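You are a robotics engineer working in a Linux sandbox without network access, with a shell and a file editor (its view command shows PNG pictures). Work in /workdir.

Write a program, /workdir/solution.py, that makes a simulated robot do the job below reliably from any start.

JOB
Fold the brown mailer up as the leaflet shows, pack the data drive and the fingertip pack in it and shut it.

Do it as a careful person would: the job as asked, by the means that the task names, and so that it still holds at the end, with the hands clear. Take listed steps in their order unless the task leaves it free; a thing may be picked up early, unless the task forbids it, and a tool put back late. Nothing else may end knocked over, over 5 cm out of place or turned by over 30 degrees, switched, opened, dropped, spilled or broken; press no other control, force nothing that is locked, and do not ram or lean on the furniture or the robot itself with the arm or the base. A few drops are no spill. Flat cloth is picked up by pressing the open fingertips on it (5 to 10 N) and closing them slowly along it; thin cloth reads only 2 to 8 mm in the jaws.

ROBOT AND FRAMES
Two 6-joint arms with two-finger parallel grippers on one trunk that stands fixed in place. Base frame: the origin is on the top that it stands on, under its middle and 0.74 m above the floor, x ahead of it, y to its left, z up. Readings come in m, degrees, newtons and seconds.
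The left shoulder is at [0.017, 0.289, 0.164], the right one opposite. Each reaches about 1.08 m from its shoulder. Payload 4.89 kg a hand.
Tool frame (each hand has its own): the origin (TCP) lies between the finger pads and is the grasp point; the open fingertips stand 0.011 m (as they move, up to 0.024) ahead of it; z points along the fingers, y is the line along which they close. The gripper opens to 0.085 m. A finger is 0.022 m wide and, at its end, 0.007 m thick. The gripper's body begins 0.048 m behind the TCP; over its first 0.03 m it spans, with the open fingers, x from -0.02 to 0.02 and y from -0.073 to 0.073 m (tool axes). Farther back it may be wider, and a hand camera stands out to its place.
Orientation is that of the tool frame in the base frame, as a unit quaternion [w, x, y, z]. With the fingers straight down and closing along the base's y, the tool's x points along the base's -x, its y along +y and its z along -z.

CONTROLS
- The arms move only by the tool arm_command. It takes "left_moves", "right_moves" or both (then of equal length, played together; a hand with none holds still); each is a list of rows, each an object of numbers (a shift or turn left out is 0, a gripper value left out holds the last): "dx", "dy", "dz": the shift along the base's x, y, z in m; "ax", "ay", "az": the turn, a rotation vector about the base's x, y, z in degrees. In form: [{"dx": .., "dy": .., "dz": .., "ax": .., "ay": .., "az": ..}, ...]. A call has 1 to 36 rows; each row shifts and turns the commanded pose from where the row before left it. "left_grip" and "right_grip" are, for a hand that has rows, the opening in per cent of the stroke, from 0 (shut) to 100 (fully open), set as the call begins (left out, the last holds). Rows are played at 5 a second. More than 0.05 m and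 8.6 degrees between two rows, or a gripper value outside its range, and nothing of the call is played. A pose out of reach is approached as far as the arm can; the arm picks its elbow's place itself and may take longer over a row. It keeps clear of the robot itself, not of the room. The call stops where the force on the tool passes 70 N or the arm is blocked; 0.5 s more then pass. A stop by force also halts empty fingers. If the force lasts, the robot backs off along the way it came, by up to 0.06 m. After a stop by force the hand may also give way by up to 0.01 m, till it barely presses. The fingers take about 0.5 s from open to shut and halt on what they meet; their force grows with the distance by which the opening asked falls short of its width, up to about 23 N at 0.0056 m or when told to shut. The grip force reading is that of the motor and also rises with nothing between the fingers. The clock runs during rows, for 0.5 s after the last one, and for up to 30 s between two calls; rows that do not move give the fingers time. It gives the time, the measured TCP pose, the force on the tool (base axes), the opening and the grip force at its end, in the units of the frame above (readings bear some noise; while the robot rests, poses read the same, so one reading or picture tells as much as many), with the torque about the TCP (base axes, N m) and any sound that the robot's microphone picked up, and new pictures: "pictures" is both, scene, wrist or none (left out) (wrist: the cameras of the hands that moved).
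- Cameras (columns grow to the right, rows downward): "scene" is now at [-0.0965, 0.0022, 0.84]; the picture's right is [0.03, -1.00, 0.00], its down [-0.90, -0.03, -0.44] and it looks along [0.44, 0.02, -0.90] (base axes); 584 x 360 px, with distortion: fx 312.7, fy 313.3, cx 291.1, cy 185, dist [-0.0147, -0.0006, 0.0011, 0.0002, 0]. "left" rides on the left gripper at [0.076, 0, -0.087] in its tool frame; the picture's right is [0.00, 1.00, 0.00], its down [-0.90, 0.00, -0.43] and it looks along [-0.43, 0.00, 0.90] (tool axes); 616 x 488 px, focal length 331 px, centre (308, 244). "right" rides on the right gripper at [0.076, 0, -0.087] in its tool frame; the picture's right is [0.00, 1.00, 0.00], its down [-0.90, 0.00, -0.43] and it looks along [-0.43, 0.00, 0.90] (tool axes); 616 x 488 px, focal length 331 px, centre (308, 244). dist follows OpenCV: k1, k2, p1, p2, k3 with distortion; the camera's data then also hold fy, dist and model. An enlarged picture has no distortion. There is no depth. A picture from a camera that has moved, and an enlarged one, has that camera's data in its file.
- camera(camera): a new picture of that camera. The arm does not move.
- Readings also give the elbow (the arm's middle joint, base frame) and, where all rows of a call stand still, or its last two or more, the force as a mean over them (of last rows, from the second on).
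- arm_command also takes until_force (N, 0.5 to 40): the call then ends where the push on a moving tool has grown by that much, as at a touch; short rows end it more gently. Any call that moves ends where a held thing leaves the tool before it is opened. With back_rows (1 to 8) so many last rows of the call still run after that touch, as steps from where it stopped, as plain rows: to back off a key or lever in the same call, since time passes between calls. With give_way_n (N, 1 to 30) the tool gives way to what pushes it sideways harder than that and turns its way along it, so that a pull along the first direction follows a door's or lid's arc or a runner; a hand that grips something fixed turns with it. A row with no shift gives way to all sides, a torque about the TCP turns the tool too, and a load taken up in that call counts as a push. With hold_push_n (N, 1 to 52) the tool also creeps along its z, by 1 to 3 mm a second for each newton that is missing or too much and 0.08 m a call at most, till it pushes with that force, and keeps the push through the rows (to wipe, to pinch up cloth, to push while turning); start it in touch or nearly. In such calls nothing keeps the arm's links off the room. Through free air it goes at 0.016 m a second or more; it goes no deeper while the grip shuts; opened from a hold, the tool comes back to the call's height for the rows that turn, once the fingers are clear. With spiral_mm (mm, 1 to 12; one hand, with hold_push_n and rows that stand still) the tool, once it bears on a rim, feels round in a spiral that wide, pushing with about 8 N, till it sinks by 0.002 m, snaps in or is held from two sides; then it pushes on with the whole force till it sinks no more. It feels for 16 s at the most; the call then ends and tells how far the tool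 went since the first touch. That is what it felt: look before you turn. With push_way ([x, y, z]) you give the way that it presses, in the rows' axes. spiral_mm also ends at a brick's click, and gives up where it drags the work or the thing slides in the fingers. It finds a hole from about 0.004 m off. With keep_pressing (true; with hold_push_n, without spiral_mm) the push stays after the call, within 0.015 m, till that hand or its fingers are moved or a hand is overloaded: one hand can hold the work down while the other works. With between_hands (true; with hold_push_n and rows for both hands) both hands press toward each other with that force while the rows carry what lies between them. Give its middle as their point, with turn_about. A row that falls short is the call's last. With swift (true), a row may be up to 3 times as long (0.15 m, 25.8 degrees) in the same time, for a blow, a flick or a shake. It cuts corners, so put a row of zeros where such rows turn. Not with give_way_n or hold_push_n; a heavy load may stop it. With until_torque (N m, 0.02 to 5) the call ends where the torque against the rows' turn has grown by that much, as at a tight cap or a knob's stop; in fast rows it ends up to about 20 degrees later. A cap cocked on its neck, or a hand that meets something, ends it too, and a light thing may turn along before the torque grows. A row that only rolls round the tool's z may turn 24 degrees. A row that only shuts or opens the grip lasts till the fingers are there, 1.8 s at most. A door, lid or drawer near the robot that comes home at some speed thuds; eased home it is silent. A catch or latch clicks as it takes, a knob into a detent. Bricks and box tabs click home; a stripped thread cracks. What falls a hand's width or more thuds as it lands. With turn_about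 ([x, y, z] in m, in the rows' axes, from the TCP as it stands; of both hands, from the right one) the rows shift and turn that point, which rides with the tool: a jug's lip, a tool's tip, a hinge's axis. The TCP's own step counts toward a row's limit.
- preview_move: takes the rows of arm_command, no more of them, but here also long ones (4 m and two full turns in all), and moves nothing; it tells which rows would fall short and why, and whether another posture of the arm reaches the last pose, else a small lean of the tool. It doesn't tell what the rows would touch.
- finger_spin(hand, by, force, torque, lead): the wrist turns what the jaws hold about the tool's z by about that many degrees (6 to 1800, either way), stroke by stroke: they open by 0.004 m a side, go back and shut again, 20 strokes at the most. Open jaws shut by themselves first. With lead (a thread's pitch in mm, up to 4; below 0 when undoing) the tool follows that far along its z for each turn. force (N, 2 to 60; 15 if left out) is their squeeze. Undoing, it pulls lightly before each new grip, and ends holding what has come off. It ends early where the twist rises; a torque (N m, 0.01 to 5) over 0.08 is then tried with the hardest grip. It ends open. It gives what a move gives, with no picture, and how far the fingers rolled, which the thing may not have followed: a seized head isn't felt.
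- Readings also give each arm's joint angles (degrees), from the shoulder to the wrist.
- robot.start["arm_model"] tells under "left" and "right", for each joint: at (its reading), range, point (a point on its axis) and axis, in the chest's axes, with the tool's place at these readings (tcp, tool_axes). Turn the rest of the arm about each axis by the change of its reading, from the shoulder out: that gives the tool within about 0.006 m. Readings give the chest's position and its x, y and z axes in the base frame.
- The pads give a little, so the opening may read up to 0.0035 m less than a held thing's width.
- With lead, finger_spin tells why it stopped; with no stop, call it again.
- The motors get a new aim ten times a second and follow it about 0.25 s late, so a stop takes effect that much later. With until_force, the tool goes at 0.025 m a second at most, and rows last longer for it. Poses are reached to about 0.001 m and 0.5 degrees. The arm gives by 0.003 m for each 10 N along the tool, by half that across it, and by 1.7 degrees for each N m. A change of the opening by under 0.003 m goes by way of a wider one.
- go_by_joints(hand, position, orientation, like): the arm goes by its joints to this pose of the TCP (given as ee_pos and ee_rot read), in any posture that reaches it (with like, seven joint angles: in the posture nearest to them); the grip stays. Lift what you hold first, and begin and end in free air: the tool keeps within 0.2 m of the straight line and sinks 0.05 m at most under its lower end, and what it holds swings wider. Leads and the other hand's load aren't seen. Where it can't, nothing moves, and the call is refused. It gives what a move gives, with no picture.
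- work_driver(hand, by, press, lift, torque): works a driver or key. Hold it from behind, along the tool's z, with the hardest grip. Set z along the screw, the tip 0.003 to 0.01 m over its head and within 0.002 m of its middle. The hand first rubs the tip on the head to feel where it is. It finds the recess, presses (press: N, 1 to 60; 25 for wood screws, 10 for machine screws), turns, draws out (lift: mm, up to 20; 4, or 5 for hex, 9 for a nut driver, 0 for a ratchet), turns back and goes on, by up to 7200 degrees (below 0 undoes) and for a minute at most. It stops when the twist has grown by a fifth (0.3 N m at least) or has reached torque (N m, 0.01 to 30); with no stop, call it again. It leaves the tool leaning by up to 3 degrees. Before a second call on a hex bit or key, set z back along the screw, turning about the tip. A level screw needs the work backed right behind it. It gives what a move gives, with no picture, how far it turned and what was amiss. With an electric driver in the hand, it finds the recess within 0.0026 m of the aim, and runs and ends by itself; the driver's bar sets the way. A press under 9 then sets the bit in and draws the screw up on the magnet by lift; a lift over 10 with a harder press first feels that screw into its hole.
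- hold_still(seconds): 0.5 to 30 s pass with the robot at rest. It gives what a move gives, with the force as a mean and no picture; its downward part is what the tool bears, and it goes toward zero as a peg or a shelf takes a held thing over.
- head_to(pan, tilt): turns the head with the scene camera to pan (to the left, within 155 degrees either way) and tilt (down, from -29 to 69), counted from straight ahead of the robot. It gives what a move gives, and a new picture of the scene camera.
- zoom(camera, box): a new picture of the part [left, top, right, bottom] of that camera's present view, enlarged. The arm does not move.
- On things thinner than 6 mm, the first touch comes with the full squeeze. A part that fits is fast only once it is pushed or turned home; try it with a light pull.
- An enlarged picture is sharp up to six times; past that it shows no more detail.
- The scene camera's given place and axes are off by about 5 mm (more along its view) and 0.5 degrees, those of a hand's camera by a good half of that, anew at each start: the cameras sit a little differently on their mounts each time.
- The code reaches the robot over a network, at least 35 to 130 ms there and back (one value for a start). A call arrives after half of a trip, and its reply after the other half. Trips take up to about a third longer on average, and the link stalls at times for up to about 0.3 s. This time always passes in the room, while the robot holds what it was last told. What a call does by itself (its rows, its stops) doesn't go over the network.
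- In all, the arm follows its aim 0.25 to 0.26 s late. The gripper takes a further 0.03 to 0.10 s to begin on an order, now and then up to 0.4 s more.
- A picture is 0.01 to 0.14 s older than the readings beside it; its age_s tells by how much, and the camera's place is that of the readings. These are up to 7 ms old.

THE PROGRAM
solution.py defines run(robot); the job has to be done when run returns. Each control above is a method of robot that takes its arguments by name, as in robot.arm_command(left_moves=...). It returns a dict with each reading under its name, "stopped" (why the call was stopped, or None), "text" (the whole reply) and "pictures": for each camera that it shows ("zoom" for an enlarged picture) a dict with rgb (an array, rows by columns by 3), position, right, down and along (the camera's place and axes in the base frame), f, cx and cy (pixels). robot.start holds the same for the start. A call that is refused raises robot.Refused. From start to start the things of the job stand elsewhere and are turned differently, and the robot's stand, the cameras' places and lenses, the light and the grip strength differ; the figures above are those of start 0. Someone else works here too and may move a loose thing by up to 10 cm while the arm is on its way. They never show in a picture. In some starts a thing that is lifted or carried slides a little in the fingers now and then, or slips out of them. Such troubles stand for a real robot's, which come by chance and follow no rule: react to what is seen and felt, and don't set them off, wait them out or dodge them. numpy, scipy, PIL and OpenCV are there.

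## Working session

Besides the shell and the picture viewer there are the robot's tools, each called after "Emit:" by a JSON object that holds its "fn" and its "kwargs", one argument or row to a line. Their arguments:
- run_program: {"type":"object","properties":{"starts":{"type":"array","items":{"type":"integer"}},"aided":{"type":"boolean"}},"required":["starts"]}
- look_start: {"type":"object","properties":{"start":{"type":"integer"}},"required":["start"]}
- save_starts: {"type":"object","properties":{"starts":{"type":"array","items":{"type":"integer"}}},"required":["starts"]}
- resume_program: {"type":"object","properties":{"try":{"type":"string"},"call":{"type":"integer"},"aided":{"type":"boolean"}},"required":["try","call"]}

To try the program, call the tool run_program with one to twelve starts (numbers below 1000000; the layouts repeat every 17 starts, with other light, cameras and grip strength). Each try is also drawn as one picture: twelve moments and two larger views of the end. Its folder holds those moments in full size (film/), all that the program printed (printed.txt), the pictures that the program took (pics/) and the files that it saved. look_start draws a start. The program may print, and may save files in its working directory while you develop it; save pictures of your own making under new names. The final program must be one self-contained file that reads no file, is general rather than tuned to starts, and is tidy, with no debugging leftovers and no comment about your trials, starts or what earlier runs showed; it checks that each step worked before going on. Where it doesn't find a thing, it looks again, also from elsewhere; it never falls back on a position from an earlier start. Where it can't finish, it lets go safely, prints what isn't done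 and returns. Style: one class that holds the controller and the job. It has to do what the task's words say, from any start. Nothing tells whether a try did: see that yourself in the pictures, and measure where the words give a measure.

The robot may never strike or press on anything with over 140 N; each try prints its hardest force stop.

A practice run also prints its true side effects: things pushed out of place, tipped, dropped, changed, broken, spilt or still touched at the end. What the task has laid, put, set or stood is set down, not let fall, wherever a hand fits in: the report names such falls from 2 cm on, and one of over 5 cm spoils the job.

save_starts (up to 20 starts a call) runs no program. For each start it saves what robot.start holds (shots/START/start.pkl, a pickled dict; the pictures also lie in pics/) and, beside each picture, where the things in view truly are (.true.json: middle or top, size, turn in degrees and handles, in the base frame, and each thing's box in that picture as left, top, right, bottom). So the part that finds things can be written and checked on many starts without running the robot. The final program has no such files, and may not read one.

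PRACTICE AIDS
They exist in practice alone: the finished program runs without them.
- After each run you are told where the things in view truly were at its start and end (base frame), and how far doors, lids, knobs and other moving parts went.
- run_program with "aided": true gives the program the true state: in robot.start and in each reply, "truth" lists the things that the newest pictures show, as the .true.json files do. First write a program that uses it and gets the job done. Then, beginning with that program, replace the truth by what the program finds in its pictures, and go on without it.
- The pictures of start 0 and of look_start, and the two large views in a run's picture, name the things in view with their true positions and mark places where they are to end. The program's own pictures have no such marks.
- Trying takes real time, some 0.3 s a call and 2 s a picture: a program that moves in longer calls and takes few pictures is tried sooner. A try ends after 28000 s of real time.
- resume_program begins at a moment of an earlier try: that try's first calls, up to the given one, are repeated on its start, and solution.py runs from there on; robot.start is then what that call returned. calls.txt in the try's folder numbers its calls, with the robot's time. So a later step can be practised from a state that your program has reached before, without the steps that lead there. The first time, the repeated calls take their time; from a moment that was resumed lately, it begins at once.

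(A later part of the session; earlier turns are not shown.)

View /workdir/tmp/a.png

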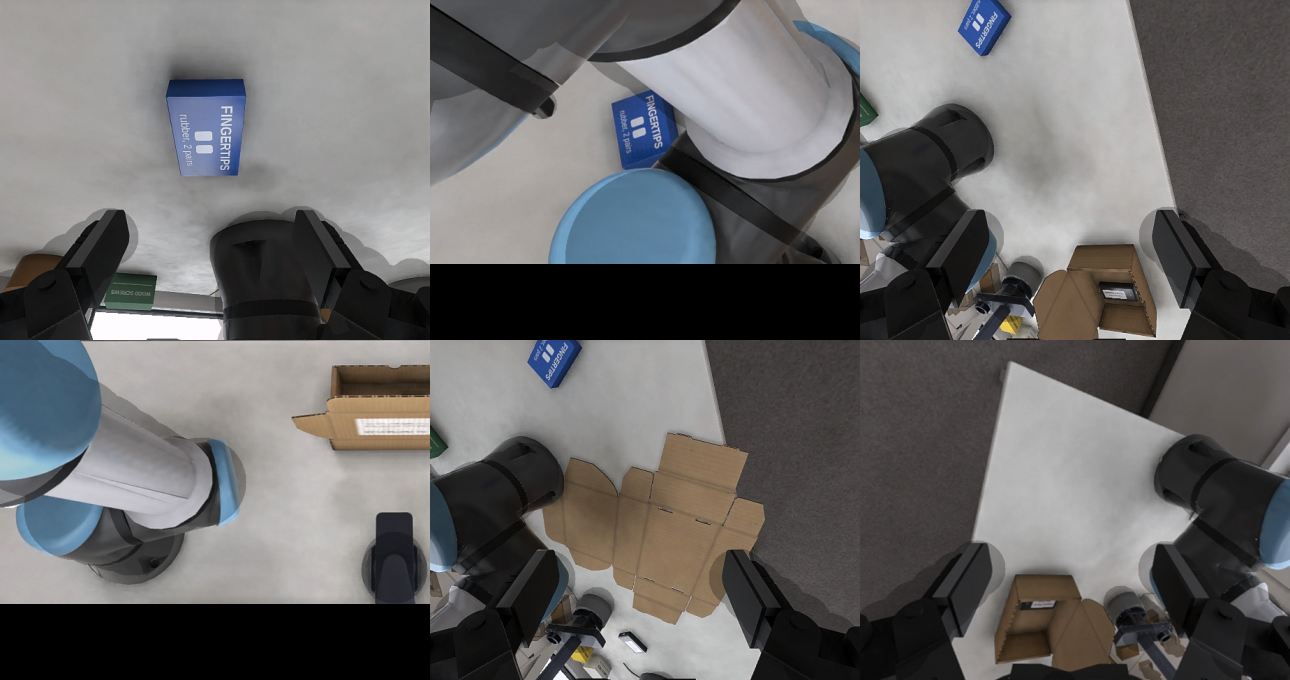

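```bash
cd /workdir && wc -l src/* && cat mk.sh && cat src/10_head.py && cat src/20_pictures.py
```

```text
  151 src/10_head.py
  259 src/20_pictures.py
  215 src/30_arm.py
  122 src/40_poses.py
  288 src/50_control.py
  523 src/60_job.py
  100 src/dev.py
 1658 total
#!/bin/sh
# mk.sh [final]: builds solution.py from src
cd /workdir
if [ "$1" = final ]; then cat src/[1-6]*.py > solution.py; else cat src/[1-6]*.py src/dev.py $1 > solution.py; fi
python -c "import ast;ast.parse(open('solution.py').read())"
"""Fold a roll-end mailer from its flat blank, pack two things in it and shut it.

Lengths are in mm and angles in degrees; metres appear only at the robot's interface.
The box frame has its origin under the middle of the mailer's floor, u toward the front wall,
v to the left and z up. A side of the box, and a hand, is +1 for left and -1 for right;
an end is +1 for the front wall and -1 for the back wall, which carries the lid.
A pose is a pair (position of the TCP, rotation).
"""
import itertools

import cv2
import numpy as np
from scipy.optimize import least_squares
from scipy.spatial.transform import Rotation as Rot

LEFT, RIGHT = 1, -1
FRONT, BACK = 1, -1
HAND = {LEFT: 'left', RIGHT: 'right'}
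UP = np.array([0., 0., 1.])
DOWN = Rot.from_quat([0, 1, 0, 0])

# The blank: thickness, and where its creases lie.
CARD = 3.0
END_CREASE, SIDE_CREASE, EAR_CREASE, WING_CREASE = 66.5, 108.0, 105.2, 97.2
WALL, LID, TUCK, WALL_TOP = 63.2, 130.6, 57.0, 6.7
EAR_END = 167.2

# The things to pack: length, width and height inside any bevel, their colour, and their width in the jaws.
ITEMS = {'data drive': ((85., 49., 15.), 'dark', 52.), 'fingertip pack': ((75., 48., 20.), 'blue', 48.)}


# ---------------------------------------------------------------- geometry

def vec(*values):
    return np.array(values, float)


def cs(angle):
    return np.cos(np.radians(angle)), np.sin(np.radians(angle))


def wrap(angle, period=360):
    return (angle + period / 2) % period - period / 2


def rx(angle):
    return Rot.from_rotvec([np.radians(angle), 0, 0])


def ry(angle):
    return Rot.from_rotvec([0, np.radians(angle), 0])


def rz(angle):
    return Rot.from_rotvec([0, 0, np.radians(angle)])


def span(start, end, step=7.5):
    """Even steps from start (left out) to end."""
    return np.linspace(start, end, int(abs(end - start) / step) + 2)[1:]


def rectangle(u0, u1, v0, v1):
    return [(u0, v0), (u1, v0), (u1, v1), (u0, v1)]


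def blank_panels():
    """Each panel of the flat blank: its parent, a point on its crease, the crease's axis, its outline."""
    lid, tuck = -END_CREASE - WALL, -END_CREASE - WALL - LID
    top = SIDE_CREASE + WALL
    inner = top + WALL_TOP
    panels = {
        'floor': (None, (0, 0), (0, 0), rectangle(-END_CREASE, END_CREASE, -SIDE_CREASE, SIDE_CREASE)),
        ('wall', FRONT): ('floor', (END_CREASE, 0), (0, -1), rectangle(END_CREASE, 129, -EAR_CREASE, EAR_CREASE)),
        ('wall', BACK): ('floor', (-END_CREASE, 0), (0, 1), rectangle(lid, -END_CREASE, -EAR_CREASE, EAR_CREASE)),
        'lid': (('wall', BACK), (lid, 0), (0, 1), rectangle(tuck, lid, -WING_CREASE, WING_CREASE)),
        'tuck': ('lid', (tuck, 0), (0, 1), [(tuck, -91.3), (tuck, 91.3), (-300, 91.3), (-312, 85), (tuck - TUCK, 72),
                                            (tuck - TUCK, -72), (-312, -85), (-300, -91.3)]),
    }
    for s in (LEFT, RIGHT):
        def add(name, parent, crease, outline):
            panels[name] = (parent, (0, s * crease), (s, 0), [(u, s * v) for u, v in outline])
        for e in (FRONT, BACK):
            add(('ear', e, s), ('wall', e), EAR_CREASE, [(e * u, v) for u, v in (
                (69.5, EAR_CREASE), (127.5, EAR_CREASE), (125.5, 142.5), (112, EAR_END), (69.5, EAR_END))])
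        add(('outer', s), 'floor', SIDE_CREASE, rectangle(-68, 68, SIDE_CREASE, top))
        add(('top', s), ('outer', s), top, rectangle(-64, 64, top, inner))
        add(('inner', s), ('top', s), inner, [(-63.5, inner), (63.5, inner), (61, 240.5), (-61, 240.5)])
        add(('wing', s), 'lid', WING_CREASE, [(-132.5, WING_CREASE), (-141, 117), (-160, 135), (-188, 151),
                                              (-233.5, 151), (-253, WING_CREASE)])
    return panels


def side_angles(side, outer, top, inner):
    return {('outer', side): outer, ('top', side): top, ('inner', side): inner}


def side_doubts(side):
    """A side wall is locked, sprung open after rolling, sprung back after raising, or flat."""
    return [side_angles(side, *angles) for angles in ((90, 88, 92), (51, 32, 68), (51, 20, 30), (48, 0, 0), (0, 0, 0))]


PANELS = blank_panels()
FORMED = {('wall', FRONT): 90, ('wall', BACK): 90, **side_angles(LEFT, 90, 90, 90), **side_angles(RIGHT, 90, 90, 90)}
WALL_DOUBTS = [[{('wall', end): angle} for angle in (0, 15, 30, 45, 60, 72, 82)] for end in (BACK, FRONT)]
LID_DOUBTS = [[{'lid': lid, 'tuck': tuck} for lid, tuck in (
    (0, 0), (3, 58), (20, 60), (30, 60), (38, 60), (45, 60), (52, 60), (72, 100), (80, 96), (89, 91))]]


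def mailer_plates(place, fold):
    """The mailer at place (x, y, yaw) with its creases at the angles in fold.

    A plate is (rotation matrix, offset, outline, thickness).
    """
    plates = {}
    for name, (parent, point, axis, outline) in PANELS.items():
        if parent is None:
            turn, offset = rz(place[2]).as_matrix(), vec(place[0], place[1], 0)
        else:
            crease = vec(*point, CARD / 2)
            bend = cv2.Rodrigues(vec(*axis, 0) * np.radians(fold.get(name, 0)))[0]
            turn, offset = plates[parent][:2]
            turn, offset = turn @ bend, offset + turn @ (crease - bend @ crease)
        plates[name] = (turn, offset, np.array(outline, float), CARD)
    return plates


def item_plates(name, place, z=0.):
    length, width, height = ITEMS[name][0]
    outline = np.array(rectangle(-length / 2, length / 2, -width / 2, width / 2))
    return {name: (rz(place[2]).as_matrix(), vec(place[0], place[1], z), outline, height)}


def plate_corners(plate):
    turn, offset, outline, thickness = plate
    return np.vstack([np.c_[outline, np.full(len(outline), z)] for z in (0, thickness)]) @ turn.T + offset


def plate_distance(plate, points):
    """Distance of each point from a convex plate."""
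    turn, offset, outline, thickness = plate
    local = (points - offset) @ turn
    edge = np.roll(outline, -1, 0) - outline
    arm = local[:, None, :2] - outline
    along = np.clip((arm * edge).sum(-1) / (edge * edge).sum(-1), 0, 1)
    aside = np.linalg.norm(arm - along[..., None] * edge, axis=-1).min(1)
    cross = edge[:, 0] * arm[..., 1] - edge[:, 1] * arm[..., 0]
    aside[(cross >= 0).all(1) | (cross <= 0).all(1)] = 0
    return np.hypot(aside, np.maximum(np.abs(local[:, 2] - thickness / 2) - thickness / 2, 0))


# ---------------------------------------------------------------- pictures
# A view is a dict: camera, position, axes (right, down, along as columns), focal, centre, dist,
# rgb (the table is white at 1) and clear (0 where the robot is in the way).

def corrected(view, error):
    """The view with its camera shifted (mm) and turned (degrees) in its own axes."""
    turn = cv2.Rodrigues(np.radians(error[3:]))[0]
    return dict(view, position=view['position'] + view['axes'] @ error[:3], axes=view['axes'] @ turn)


def project(view, points):
    """Pixels of points, and the size of a pixel at each of them."""
    local = (points - view['position']) @ view['axes']
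    depth = np.maximum(local[..., 2], 20)
    x, y = np.clip(local[..., 0] / depth, -3, 3), np.clip(local[..., 1] / depth, -3, 3)
    k1, k2, p1, p2, k3 = view['dist']
    r2 = np.minimum(x * x + y * y, 3)
    radial = 1 + r2 * (k1 + r2 * (k2 + r2 * k3))
    bent = np.stack([x * radial + 2 * p1 * x * y + p2 * (r2 + 2 * x * x),
                     y * radial + p1 * (r2 + 2 * y * y) + 2 * p2 * x * y], -1)
    return bent * view['focal'] + view['centre'], depth / view['focal'][0]


def sample(image, pixels, outside=0.):
    """The image's values at rows of pixels."""
    return cv2.remap(image, pixels.astype(np.float32), None, cv2.INTER_LINEAR,
                     borderMode=cv2.BORDER_CONSTANT, borderValue=outside)


def clear_of(view, spheres):
    """An image that is 0 where the spheres are seen, else 1."""
    clear = np.ones(view['rgb'].shape[:2], np.float32)
    spheres = spheres[(spheres[:, :3] - view['position']) @ view['axes'][:, 2] > spheres[:, 3] + 20]
    for (x, y), size, radius in zip(*project(view, spheres[:, :3]), spheres[:, 3]):
        cv2.circle(clear, (int(x), int(y)), int((radius + 3) / size), 0, -1)
    return clear


def colour_maps(view, colour):
    """Two images: how surely (-1 to 1) a pixel has the colour, and a level that steps at its edges."""
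    if colour not in view:
        rgb = cv2.GaussianBlur(view['rgb'], (0, 0), 0.7)
        red, green, blue = cv2.split(rgb)
        total = red + green + blue + 0.05
        if colour == 'brown':
            level = red - blue
            sure = np.minimum(level / total - 0.075, (green - blue) / total - 0.035) / 0.035
        elif colour == 'blue':
            level = -red
            sure = ((blue - red) / total - 0.2) / 0.1
        elif colour == 'dark':
            level = -np.maximum(red, blue)
            bright = cv2.blur(cv2.dilate(cv2.blur(np.maximum(red, blue), (5, 5)), np.ones((61, 61))), (21, 21))
            sure = (0.6 + level / np.maximum(bright, 0.5)) / 0.08
        else:
            level = red
            sure = (red - 0.5) / 0.1
        view[colour] = np.clip(sure, -1, 1) * view['clear'], level
    return view[colour]


def silhouette(view, plates):
    mask = np.zeros(view['rgb'].shape[:2], np.uint8)
    for plate in plates.values():
        pixels = project(view, plate_corners(plate))[0]
        cv2.fillConvexPoly(mask, cv2.convexHull(np.round(pixels * 16).astype(np.int32)), 1, shift=4)
    return mask.astype(np.float32)


def outline_points(view, plates, spacing=4):
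    """Points on the plates' outline in a view: their plates' names, their places on them, outward normals."""
    mask = silhouette(view, plates)
    found = {}
    for name, (turn, offset, outline, thickness) in plates.items():
        local, edge = [], []
        for a, b in zip(outline, np.roll(outline, -1, 0)):
            count = int(np.linalg.norm(b - a) / spacing) + 1
            local += [(*(a + (b - a) * (i + 0.5) / count), 0) for i in range(count)]
            edge += [(*(b - a) / np.linalg.norm(b - a), 0)] * count
        low, edge = np.array(local), np.array(edge)
        high = low + thickness * UP
        at_low, at_high, ahead, middle = (project(view, p @ turn.T + offset)[0] for p in (
            low, high, low + edge, (low + high).mean(0) / 2))
        normal = (ahead - at_low) @ np.array([[0., -1], [1, 0]])
        normal /= np.linalg.norm(normal, axis=1, keepdims=True) + 1e-9
        normal *= np.sign((((at_low + at_high) / 2 - middle) * normal).sum(1))[:, None]
        upper = (((at_high - at_low) * normal).sum(1) > 0)[:, None]
        pixels = np.where(upper, at_high, at_low)
        free = sample(mask, pixels[:, None] + normal[:, None] * vec(2.5, 5)[:, None], 1).max(1) < 0.5
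        if free.any():
            found[name] = np.where(upper, high, low)[free], normal[free]
    return found


def match_edges(view, plates, colour, reach):
    """Pair the plates' outline with the nearest edges of the colour, at most reach mm away.

    Gives the pairs (plate, points on it, normals, pixels) and how many outline points there were.
    """
    sure, level = colour_maps(view, colour)
    pairs, total = [], 0
    for name, (local, normal) in outline_points(view, plates).items():
        pixels, scale = project(view, local @ plates[name][0].T + plates[name][1])
        half = int(2 * max(reach / scale.mean(), 2))
        steps = np.arange(-half - 6, half + 7) / 2
        line = pixels[:, None] + normal[:, None] * steps[:, None]
        is_in, value = sample(sure, line, np.nan), sample(level, line, np.nan)
        middle = np.arange(6, len(steps) - 6)
        step = sum(value[:, middle - k] - value[:, middle + k] for k in (1, 2, 3))
        real = (is_in[:, middle - 6] > 0) & (is_in[:, middle + 6] < 0)
        step = np.nan_to_num(np.where(real, step, 0))
        best = (step * (1 - 0.4 * np.abs(steps[middle]) / steps[middle[-1]])).argmax(1)
        rows = np.flatnonzero((best > 0) & (best < len(middle) - 1))
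        before, peak, after = (step[rows, best[rows] + k] for k in (-1, 0, 1))
        good = (before > 0) & (after > 0)
        shift = np.clip(0.5 * (before - after) / np.minimum(before - 2 * peak + after, -1e-6), -1, 1)
        rows, distance = rows[good], (steps[middle[best[rows]]] + shift / 2)[good]
        total += (np.abs(is_in[:, [half, half + 12]]) > 0).all(1).sum()
        if len(rows):
            pairs.append((name, local[rows], normal[rows], pixels[rows] + normal[rows] * distance[:, None]))
    return pairs, total


def edge_errors(view, plates, pairs):
    errors = [np.zeros(0)]
    for name, local, normal, target in pairs:
        pixels, scale = project(view, local @ plates[name][0].T + plates[name][1])
        errors.append(((pixels - target) * normal).sum(1) * scale)
    return np.concatenate(errors)


def fit_outline(model, guess, spread, colour, reaches):
    """Fit the parameters of model, which gives (views, plates), to the colour's edges.

    Gives the parameters and the share of the outline that then lies on an edge.
    """
    guess, spread = np.array(guess, float), np.array(spread, float)
    values = guess.copy()
    for reach in reaches:
        views, plates = model(values)
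        matches = [match_edges(view, plates, colour, reach) for view in views]

        def errors(trial):
            views, plates = model(trial)
            return np.concatenate([edge_errors(view, plates, pairs) for view, (pairs, _) in zip(views, matches)])

        def softened(trial):
            error, soft = errors(trial), max(reach / 4, 0.7)
            return np.r_[np.sign(error) * np.sqrt(np.log1p((error / soft) ** 2)) * soft / 2, (trial - guess) / spread]

        values = least_squares(softened, values, x_scale=spread, max_nfev=6).x
    return values, (np.abs(errors(values)) < 2).sum() / max(sum(total for _, total in matches), 1)


def overlap(views, place, fold):
    """Area (square cm) of the mailer's silhouette that is card, less the area that is not."""
    plates = mailer_plates(place, fold)
    return sum((silhouette(view, plates) * colour_maps(view, 'brown')[0]).sum() * project(view, plates['floor'][1])[1] ** 2
               for view in views) / 100


def search_place(views, probes, xs, ys, yaws):
    """The place (x, y, yaw) where one of the views best shows the probes' colours, and that score.

    A probe is (colour, 1 to have it or -1 not to, points relative to the place). The score, -1 to 1, is
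    midway between the probes' mean and the worst of them; what lies outside a picture counts nothing.
    """
    def scores(view, grid, yaw, share=slice(None)):
        each = [sign * sample(colour_maps(view, colour)[0],
                              project(view, grid[:, None] + rz(yaw).apply(points[share]))[0]).mean(1)
                for colour, sign, points in probes]
        return (np.mean(each, 0) + np.min(each, 0)) / 2

    grid = np.array([(x, y, 0) for x in xs for y in ys], float)
    best = None, -np.inf
    for view in views:
        rough = sum(scores(view, grid, yaw, slice(i % 7, None, 7)) for i, yaw in enumerate(yaws[::len(yaws) // 9]))
        likely = grid[np.argsort(-rough)[:400]]
        for yaw in yaws:
            score = scores(view, likely, yaw)
            if score.max() > best[1]:
                best = vec(*likely[score.argmax(), :2], yaw), score.max()
    return best


def ring(length, width, z):
    """Points round a rectangle."""
    corners = np.array(rectangle(-length / 2, length / 2, -width / 2, width / 2))
    return np.array([(*(a + (b - a) * f), z) for a, b in zip(corners, np.roll(corners, -1, 0))
                     for f in np.arange(8) / 8])


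def item_probes(name):
    (length, width, height), colour, _ = ITEMS[name]
    around = ring(length + 30, width + 30, height / 2)
    probes = [(colour, 1, ring(length - 9, width - 9, height)), (colour, -1, around), ('bright', 1, around)]
    if colour == 'dark':
        probes.append(('bright', 1, ring(30, 22, height)))
    return probes


def mailer_probes(view, place, fold):
    """Points that are card, and points just outside the outline as this view sees it."""
    plates = mailer_plates(place, fold)
    inside, outside = [], []
    for name, (local, normal) in outline_points(view, plates, spacing=15).items():
        points = local @ plates[name][0].T + plates[name][1]
        outward = 10 * normal @ view['axes'][:, :2].T
        inside.append(points - outward)
        outside.append(points + outward)
    return [('brown', sign, rz(-place[2]).apply(np.vstack(points) - vec(*place[:2], 0)))
            for sign, points in ((1, inside), (-1, outside))]


def locate_mailer(views, place, fold):
    """The share of the mailer's outline that is found, its place and its crease angles, from a guess at both.

    Where the guess leads to a poor fit, other leans of the back wall are tried, and then other places.
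    """
    def fit(place, fold):
        values, share = fit_outline(lambda x: (views, mailer_plates(x[:3], dict(zip(fold, x[3:])))),
                                    [*place, *fold.values()], [20, 20, 8] + [3] * len(fold), 'brown', (14, 6, 3))
        return share, values[:3], dict(zip(fold, values[3:]))

    def best_lean(place):
        fits = [fit(place, fold)]
        for change in (-7, 7, -14):
            if fold.get(('wall', BACK)) and max(share for share, _, _ in fits) < 0.88:
                fits.append(fit(place, {**fold, ('wall', BACK): fold['wall', BACK] + change}))
        return max(fits, key=lambda result: result[0])

    near = best_lean(place)
    if near[0] > 0.7:
        return near
    shifts = np.arange(-150, 151, 10)
    found, _ = search_place(views[:1], mailer_probes(views[0], place, fold), place[0] + shifts, place[1] + shifts,
                            place[2] + np.arange(-44, 45, 4))
    return max(near, best_lean(found), key=lambda result: result[0])


def inside_box(view, place, name):
    """Where in the box (u, v) a thing lies; None if it isn't there."""
    grid = np.array([[(u, v, 15.) for u in range(-60, 61, 2)] for v in range(-96, 97, 2)])
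    pixels = project(view, grid @ rz(place[2]).as_matrix().T + vec(*place[:2], 0))[0]
    blue, brown = (sample(colour_maps(view, colour)[0], pixels) for colour in ('blue', 'brown'))
    mask = blue > 0 if ITEMS[name][1] == 'blue' else (blue < 0) & (brown < 0)
    mask = cv2.morphologyEx(mask.astype(np.uint8), cv2.MORPH_OPEN, np.ones((3, 3))) > 0
    return grid[mask, :2].mean(0) if 4 * mask.sum() > 0.45 * np.prod(ITEMS[name][0][:2]) else None


def table_edge(view):
    """The x of the table's front edge."""
    xs, ys = np.arange(250., 600), np.arange(-450., 450, 10)
    pixels = project(view, np.array([[(x, y, 0) for x in xs] for y in ys]))[0]
    level = sample(colour_maps(view, 'bright')[1], pixels, np.nan)
    drop = np.nan_to_num(level[:, :-4] - level[:, 4:])
    return xs[np.clip(drop, 0, None).sum(0).argmax()] + 2
```

```bash
cd /workdir && cat src/40_poses.py src/50_control.py
```

```text
# ---------------------------------------------------------------- hand poses on the mailer (box frame)

def with_wall(pose, end, angle):
    """A pose given on the flat end wall, when that wall stands at angle."""
    return hinged(pose, vec(end * END_CREASE, 0, CARD / 2), ry(-end * angle))


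def corner_finger(hand, side, room, z, lean):
    """A shut finger in the corner between an ear and a side flap, leant over the card so as not to ride up on it."""
    end = -hand * side
    return touching((end * (75 + room), hand * (EAR_END + 11 + room), z), UP, leaning(hand, -10 * end, -lean))


def ear_pinch(end, side, angle, away=0):
    c, s = cs(58 if end == BACK else 40)
    pose = vec(end * (END_CREASE + 46), side * 154, CARD / 2), pointing((-c * end, -s * side, 0), (s * end, -c * side, 0))
    return with_wall(withdrawn(pose, away), end, angle)


def back_wall_push(side, angle, away=0):
    point, turn = with_wall((vec(-END_CREASE - 50, side * 40, -away), Rot.identity()), BACK, angle)
    c, s = cs(np.interp(angle, [68, 135], [58, 0]))
    return touching(point, turn.apply(-UP), rz(-side * 25) * pointing((s, 0, -c), (-1, 0, 0)))


def front_wall_pinch(hand, angle, away=0):
    pose = vec(END_CREASE + 46 + away, hand * 62, CARD / 2), pointing((-1, 0, 0), (0, hand, 0))
    return with_wall(pose, FRONT, angle)


def from_side(side, inward, forward=0):
    """Fingers tilted from straight down toward the box's middle; the wrist leans to the front."""
    (ci, si), (cf, sf) = cs(inward), cs(forward)
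    return pointing((-sf, -side * si * cf, -ci * cf), (1, 0, 0))


def ear_push(end, side, angle, wall, away=0):
    if end == BACK:
        tool = from_side(side, np.interp(angle, [40, 130], [55, 15]), np.interp(angle, [15, 75], [0, 27]))
    else:
        tool = from_side(side, np.interp(angle, [0, 100], [25, 20]), np.interp(angle, [90, 150], [0, -2]))
    c, s = cs(angle)
    normal = vec(0, side * s, -c)
    flat = vec(end * (END_CREASE + 32), side * (EAR_CREASE + 42 * c), CARD / 2 + 42 * s) + normal * (CARD / 2 + away)
    point, turn = with_wall((flat, Rot.identity()), end, wall)
    return touching(point, turn.apply(normal), tool)


def side_wall_push(side, angle, away=0):
    c, s = cs(angle)
    normal = vec(0, side * s, -c)
    point = vec(30, side * (SIDE_CREASE + 40 * c), CARD / 2 + 40 * s) + normal * (CARD / 2 + away)
    return touching(point, normal, from_side(side, np.interp(angle, [0, 60], [100, 90])))


def side_roll(side, bend, gap):
    """Open fingertips astride the upright outer wall and the inner wall, which is bent over by bend."""
    def way(angle):
        return vec(*cs(angle))
    crease = vec(SIDE_CREASE, CARD / 2 + WALL)
    outer = crease + CARD / 2 * way(0)
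    inner = crease + WALL_TOP * way(90 + bend / 2) + CARD / 2 * way(bend)
    depth = min((gap - np.linalg.norm(inner - outer)) / (2 * cs(bend / 2)[0]), 52) if bend < 170 else 48
    v, z = (outer - depth * way(90) + inner + depth * way(90 + bend)) / 2
    tool = from_side(side, 90 - bend / 2, np.interp(bend, [40, 130], [0, 20]))
    return with_tip_at((np.interp(bend, [40, 130], [15, 0]), side * v, z), tool, gap)


def tuck_pinch(hand, depth=66, lid=0, tuck=0):
    """A pinch from above on the tuck flap of the upright lid, carried along by the two creases."""
    pose = with_tip_at((-END_CREASE, hand * 55, CARD / 2 + WALL + LID + TUCK - depth), pointing(-UP, (0, hand, 0)))
    pose = hinged(pose, vec(-END_CREASE, 0, CARD / 2 + WALL + LID), ry(tuck))
    return hinged(pose, vec(-END_CREASE, 0, CARD / 2 + WALL), ry(lid))


def wing_push(side, angle, away=0):
    c, s = cs(angle)
    normal = vec(-c, side * s, 0)
    point = vec(-END_CREASE + 42 * s, side * (WING_CREASE + 42 * c), 145) + normal * (CARD / 2 + away)
    return touching(point, normal, leaning(side, np.interp(angle, [15, 115], [0, 34]), np.interp(angle, [30, 130], [0, 15])))


def tipped(angle):
    """The upward direction tipped toward the front wall."""
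    c, s = cs(angle)
    return vec(s, 0, c)


def tuck_push(hand, lid, tuck, gap, away=0):
    """The front finger on the outside of the tuck flap, where it both bends the flap and brings the lid down."""
    tool = pointing(-tipped(np.interp(lid, [6, 33, 55], [0, 26, 32])), (0, hand, 0))
    normal = tipped(lid + tuck - 90)
    point = vec(-67, 0, CARD / 2 + WALL) + LID * tipped(lid) + 32 * tipped(lid + tuck) + normal * (CARD / 2 + away)
    front = np.sign(tool.apply((0, 1, 0))[0])
    tip = tool.apply([(0, front * (gap / 2 + thick), tip_reach(gap)) for thick in (0, 7)])
    return point - tip.mean(0) - normal * ((tip - tip.mean(0)) @ normal).min(), tool


def lid_press(hand, lid, gap):
    """The rear finger of the same hand on top of the lid."""
    tool = pointing(-tipped(32), (0, hand, 0))
    rear = -np.sign(tool.apply((0, 1, 0))[0])
    point = vec(-66, 0, CARD / 2 + WALL) + 100 * tipped(lid) + CARD / 2 * tipped(lid - 90)
    return point - tool.apply((0, rear * gap / 2, tip_reach(gap))), tool


def item_grasp(place, z, lean, spin, offset=0):
    """Jaws across a thing at place (x, y, yaw), wrist leant along its length, lowest fingertip corner at z."""
    point = vec(*place[:2], z) + rz(place[2]).apply((offset, 0, 0))
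    return touching(point, UP, rz(place[2]) * ry(lean) * rz(spin) * DOWN, 50)


def to_base(place, pose):
    turn = rz(place[2])
    return vec(*place[:2], 0) + turn.apply(pose[0]), turn * pose[1]


def to_box(place, pose):
    turn = rz(-place[2])
    return turn.apply(pose[0] - vec(*place[:2], 0)), turn * pose[1]


# ---------------------------------------------------------------- the controller and the job

class MailerJob:
    """A step that goes wrong raises RuntimeError; the hands are then cleared and the step begins anew."""

    def __init__(self, robot):
        self.robot = robot
        self.reply = robot.start
        self.aim = {hand: self.measured(hand) for hand in HAND}
        self.gap = {hand: self.opening(hand) for hand in HAND}
        self.white = {}
        self.camera_error = {camera: np.zeros(6) for camera in ('scene', 'left', 'right')}
        self.scene = None
        self.edge = None
        self.place = vec(280, 0, 0)
        self.fold = {('outer', LEFT): 0, ('outer', RIGHT): 0}
        self.first_side = LEFT
        self.items = {}
        self.packed = {}
        self.tried_grasps = []

    # ------------------------------------------------------------ moving

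    def call(self, control, **arguments):
        self.reply = getattr(self.robot, control)(**arguments)

    def measured(self, hand):
        w, x, y, z = self.reply[HAND[hand] + '_ee_rot']
        return np.array(self.reply[HAND[hand] + '_ee_pos']) * 1000, Rot.from_quat([x, y, z, w])

    def opening(self, hand):
        return self.reply[HAND[hand] + '_finger_gap'] * 1000

    def force(self, hand):
        return np.array(self.reply[HAND[hand] + '_force'])

    def wait(self, seconds):
        self.call('hold_still', seconds=seconds)

    def play(self, paths, gap=None, rest=0, carrying=False, **options):
        """Take hands along paths in the base frame, in step. Tells whether until_force ended the move."""
        length = max(len(path) for path in paths.values()) + rest
        steps = [dict(self.aim)]
        for i in range(length):
            goals = {hand: path[min(i, len(path) - 1)] for hand, path in paths.items()}
            count = max(rows_between(steps[-1][hand], goal) for hand, goal in goals.items())
            parts = [line(steps[-1][hand], goal, count=count) for hand, goal in goals.items()]
            steps += [dict(zip(goals, poses)) for poses in zip(*parts)]
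        steps = steps[1:]
        grips = {}
        if gap is not None:
            self.gap.update(dict.fromkeys(paths, gap))
            grips = {HAND[hand] + '_grip': min(gap / 0.85, 100) for hand in paths}
        while steps:
            batch, steps = steps[:36], steps[36:]
            routes = {hand: [self.aim[hand]] + [step[hand] for step in batch] for hand in paths}
            moves = {HAND[hand] + '_moves': as_rows(route) for hand, route in routes.items()}
            self.call('arm_command', **moves, **grips, **options)
            self.aim.update(batch[-1])
            grips = {}
            stop = self.reply['stopped']
            lag = max(np.linalg.norm(self.measured(hand)[0] - self.aim[hand][0]) for hand in paths)
            if not stop and lag < 25 and 'out of reach' not in self.reply['text']:
                continue
            for hand, route in routes.items():
                row, self.aim[hand] = nearest_on(route, self.measured(hand))
                if "lies on the row's line" not in self.reply['text']:
                    self.aim[hand] = self.measured(hand)
            if stop and 'as was asked' in stop:
                return True
            if not stop or 'left the tool' not in stop or carrying:
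                raise RuntimeError(stop or 'a pose is out of reach')
            return self.play({hand: [step[hand] for step in batch[row:] + steps] for hand in paths}, **options)
        return False

    def follow(self, hand, poses, **options):
        """Along poses in the box frame."""
        return self.play({hand: [to_base(self.place, pose) for pose in poses]}, **options)

    def sweep(self, hand, pose_at, start, end, step, **options):
        return self.follow(hand, [pose_at(angle) for angle in span(start, end, step)], **options)

    def reach(self, hand, pose, step=40, count=None, **options):
        """Straight to a pose in the box frame."""
        return self.play({hand: line(self.aim[hand], to_base(self.place, pose), step, count)}, **options)

    def reach_both(self, goals, step=40, **options):
        """Both hands straight to poses in the base frame."""
        count = max(len(line(self.aim[hand], goal, step)) for hand, goal in goals.items())
        self.play({hand: line(self.aim[hand], goal, count=count) for hand, goal in goals.items()}, **options)

    def swing_both(self, goals, **options):
        count = max(len(swing(hand, self.aim[hand], goal)) for hand, goal in goals.items())
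        self.play({hand: swing(hand, self.aim[hand], goal, count) for hand, goal in goals.items()}, **options)

    def swing_to(self, hand, pose, **options):
        """Through free air to a pose in the box frame."""
        self.play({hand: swing(hand, self.aim[hand], to_base(self.place, pose))}, **options)

    def shift(self, hand, u, v, z, **options):
        return self.reach(hand, shifted(to_box(self.place, self.aim[hand]), u, v, z), **options)

    def withdraw(self, hand, distance, **options):
        self.play({hand: line(self.aim[hand], withdrawn(self.aim[hand], distance))}, **options)

    def grip(self, hand, gap, rest=0):
        self.play({hand: [self.aim[hand]] * 3}, gap, rest)

    def let_go(self, hand, distance=80):
        self.grip(hand, max(self.gap[hand], 50))
        self.withdraw(hand, distance)

    def holds(self, hand, width):
        return width - 8 < self.opening(hand) < width + 22

    def check_pinch(self, hand):
        if not 1 < self.opening(hand) < 6:
            raise RuntimeError(f'the {HAND[hand]} hand has no hold of the card')

    def carry(self, hands, goal):
        """Slide the mailer, which these hands hold, to the place goal."""
        goal = np.array(goal, float)
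        count = int(np.linalg.norm(goal[:2] - self.place[:2]) / 12 + abs(goal[2] - self.place[2]) / 4) + 2
        self.play({hand: [to_base(place, to_box(self.place, self.aim[hand]))
                          for place in np.linspace(self.place, goal, count)[1:]] for hand in hands}, rest=1)
        self.place = goal
        for hand in hands:
            self.check_pinch(hand)

    # ------------------------------------------------------------ finding ways

    def spheres(self, hand, pose=None):
        return np.vstack(arm_model(hand, pose or self.aim[hand], self.gap[hand])[1])

    def obstacles(self, mailer=None, besides=None):
        """The standing panels of the mailer (as it is, unless given) and the things that lie about."""
        plates = [plate for name, plate in (mailer or mailer_plates(self.place, self.fold)).items()
                  if name[0] not in ('ear', 'top', 'inner') and plate_corners(plate)[:, 2].max() > 10]
        return plates + [item_plates(name, place)[name] for name, place in self.items.items()
                         if name != besides and name not in self.packed]

    def way(self, hand, goal):
        return route(hand, self.aim[hand], goal, 85, self.spheres(-hand), self.obstacles(), self.edge)

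    def travel(self, hand, goal, gap=None):
        """Round whatever is in the way to a pose in the base frame."""
        path = self.way(hand, goal)
        if path is None:
            raise RuntimeError(f'the {HAND[hand]} arm finds no free way')
        self.play({hand: path}, gap)

    def park(self, hand):
        self.travel(hand, parked(hand), gap=85)
        if np.linalg.norm(self.measured(hand)[0] - self.aim[hand][0]) > 3:
            self.aim[hand] = self.measured(hand)

    def clear_hands(self):
        """Let go of the card, back out along the fingers and park."""
        busy = [hand for hand in HAND if np.linalg.norm(self.aim[hand][0] - parked(hand)[0]) > 10]
        busy.sort(key=lambda hand: 1 < self.opening(hand) < 6)
        for hand in busy:
            try:
                if self.opening(hand) > 1:
                    self.grip(hand, min(self.opening(hand) + 25, 85))
                back = withdrawn(self.aim[hand], 70)
                if back[0][2] < 320 and sphere_gap(self.spheres(hand, back), self.spheres(-hand)) > 20:
                    self.withdraw(hand, 70)
            except RuntimeError:
                self.shift(hand, 0, 0, 30)
        for hand in sorted(busy, key=lambda hand: self.way(hand, parked(hand)) is None):
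            self.park(hand)

    # ------------------------------------------------------------ looking

    def make_view(self, camera, picture):
        rgb = picture['rgb'].astype(np.float32)
        if camera not in self.white:
            pixels = rgb[::4, ::4].reshape(-1, 3)
            self.white[camera] = np.median(pixels[pixels.min(1) >= np.percentile(pixels.min(1), 80)], 0)
        dist = picture.get('dist')
        view = corrected(dict(camera=camera, position=np.array(picture['position']) * 1000,
                              axes=np.c_[picture['right'], picture['down'], picture['along']],
                              focal=vec(picture['f'], picture.get('fy', picture['f'])),
                              centre=vec(picture['cx'], picture['cy']) - 0.5,
                              dist=np.zeros(5) if dist is None else dist, rgb=rgb / self.white[camera]),
                         self.camera_error[camera])
        view['clear'] = clear_of(view, np.vstack([MAST[:4]] + [self.spheres(hand) for hand in HAND]))
        return view

    def view(self, camera):
        return self.make_view(camera, self.robot.camera(camera=camera)['pictures'][camera])

    def zoom(self, points, margin):
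        """The scene camera's enlarged view of points, with a margin in mm."""
        pixels, scale = project(self.scene, points)
        size = vec(*self.scene['rgb'].shape[1::-1])
        low, high = pixels.min(0) - margin / scale.mean(), pixels.max(0) + margin / scale.mean()
        half = size / 2 * np.clip(((high - low) / size).max(), 0.17, 0.95)
        middle = np.clip((low + high) / 2, half, size - half)
        box = [int(value) for value in (*(middle - half), *(middle + half))]
        return self.make_view('scene', self.robot.zoom(camera='scene', box=box)['pictures']['zoom'])

    def look(self, hands=(), doubts=()):
        """Find the mailer's place anew, and tell how far that is from the old one.

        Each doubt lists other angles that some creases may have; those that the pictures bear out go into fold.
        """
        corners = np.vstack([plate_corners(plate) for plate in mailer_plates(self.place, self.fold).values()])
        hand_views = [self.view(HAND[hand]) for hand in hands]
        for margin in (30, 160):
            views = [self.zoom(corners, margin)] + hand_views
            share, place, seen = locate_mailer(views, self.place, self.fold)
            for others in doubts:
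                fits = [overlap(views, place, {**seen, **other}) for other in others]
                if max(fits) > overlap(views, place, seen) + 3:
                    self.fold.update(others[int(np.argmax(fits))])
                    share, place, seen = locate_mailer(views, place, self.fold)
            if share > 0.45:
                if share > 0.8 and ('wall', BACK) in seen:
                    self.fold['wall', BACK] = seen['wall', BACK]
                moved, self.place = place - self.place, place
                return np.linalg.norm(moved[:2]) + 3 * abs(moved[2])
        raise RuntimeError('the mailer is not seen')

    def survey(self):
        """Find the blank, the table's edge and the things; the blank's outline also trues up the cameras."""
        self.call('head_to', pan=0, tilt=66)
        self.camera_error = dict.fromkeys(self.camera_error, np.zeros(6))
        views = []
        for vantage in ((380, 150, 22, 0), (440, 300, 0, 90)):
            self.swing_both({hand: overview(hand, *vantage) for hand in HAND}, gap=85, rest=2)
            views += [self.view(HAND[hand]) for hand in HAND]
        self.scene = self.make_view('scene', self.robot.camera(camera='scene')['pictures']['scene'])
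        views.append(self.zoom(np.array([(x, y, 0.) for x in (-40, 470) for y in (-420, 420)]), 0))
        found, _ = search_place(views[-1:], mailer_probes(views[-1], self.place, {}), np.arange(60, 450, 10),
                                np.arange(-320, 321, 10), np.arange(-180, 180, 4))
        cameras = list(self.camera_error)

        def model(values):
            errors = dict(zip(cameras, values[3:].reshape(3, 6)))
            return [corrected(view, errors[view['camera']]) for view in views], mailer_plates(values[:3], {})

        spread = [50, 50, 20, 4, 4, 8, 0.5, 0.5, 0.5] + [3, 3, 4, 0.3, 0.3, 0.3] * 2
        values, share = fit_outline(model, np.r_[found, np.zeros(18)], spread, 'brown', (30, 18, 8, 3, 3))
        if share < 0.7:
            raise RuntimeError('the flat blank is not seen')
        views = model(values)[0]
        self.place, self.camera_error = values[:3], dict(zip(cameras, values[3:].reshape(3, 6)))
        self.edge = table_edge(views[-1])
        for name in ITEMS:
            self.spot_item(name, views)
        self.swing_both({hand: parked(hand) for hand in HAND})
        for name in ITEMS:
            if name not in self.items:
                self.find_item(name)

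    def spot_item(self, name, views, near=None, least=0.7):
        """Look for a thing in views, near a place or anywhere on the table; tell whether it is there."""
        if near is None:
            xs, ys = np.arange(-50, self.edge, 6), np.arange(-660, 661, 6)
        else:
            xs, ys = (middle + np.arange(-130, 131, 4) for middle in near[:2])
        results = [search_place([view], item_probes(name), xs, ys, np.arange(-90, 90, 10)) for view in views]
        place, score = max(results, key=lambda result: result[1])
        if score < least:
            return False
        views = [view for view, result in zip(views, results)
                 if result[1] > score - 0.15 and np.linalg.norm(result[0][:2] - place[:2]) < 15]
        self.items[name] = fit_outline(lambda x: (views, item_plates(name, x)), place, [10, 10, 10], ITEMS[name][1],
                                       (6, 3))[0]
        return True

    def find_item(self, name):
        """Look for a thing where it was, then all over the table from one vantage after the other."""
        last = self.items.get(name)
        if last is not None and self.spot_item(name, [self.zoom(vec(*last[:2], 0)[None], 130)], last, 0.8):
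            return
        side = LEFT if last is None or last[1] > 0 else RIGHT
        for vantage in ((400, 200, 22, 0), (420, 400, 20, 110), (440, 60, 5, 0), (360, 330, 35, 0), (440, 520, 20, 0)):
            for hand in (side, -side):
                self.travel(hand, overview(hand, *vantage), gap=85)
                half = np.array([(x, hand * y, 0.) for x in (-40, self.edge) for y in (-50, 600)])
                found = self.spot_item(name, [self.view(HAND[hand]), self.zoom(half, 0)])
                self.park(hand)
                if found:
                    return
        raise RuntimeError(f'the {name} is not seen')
```

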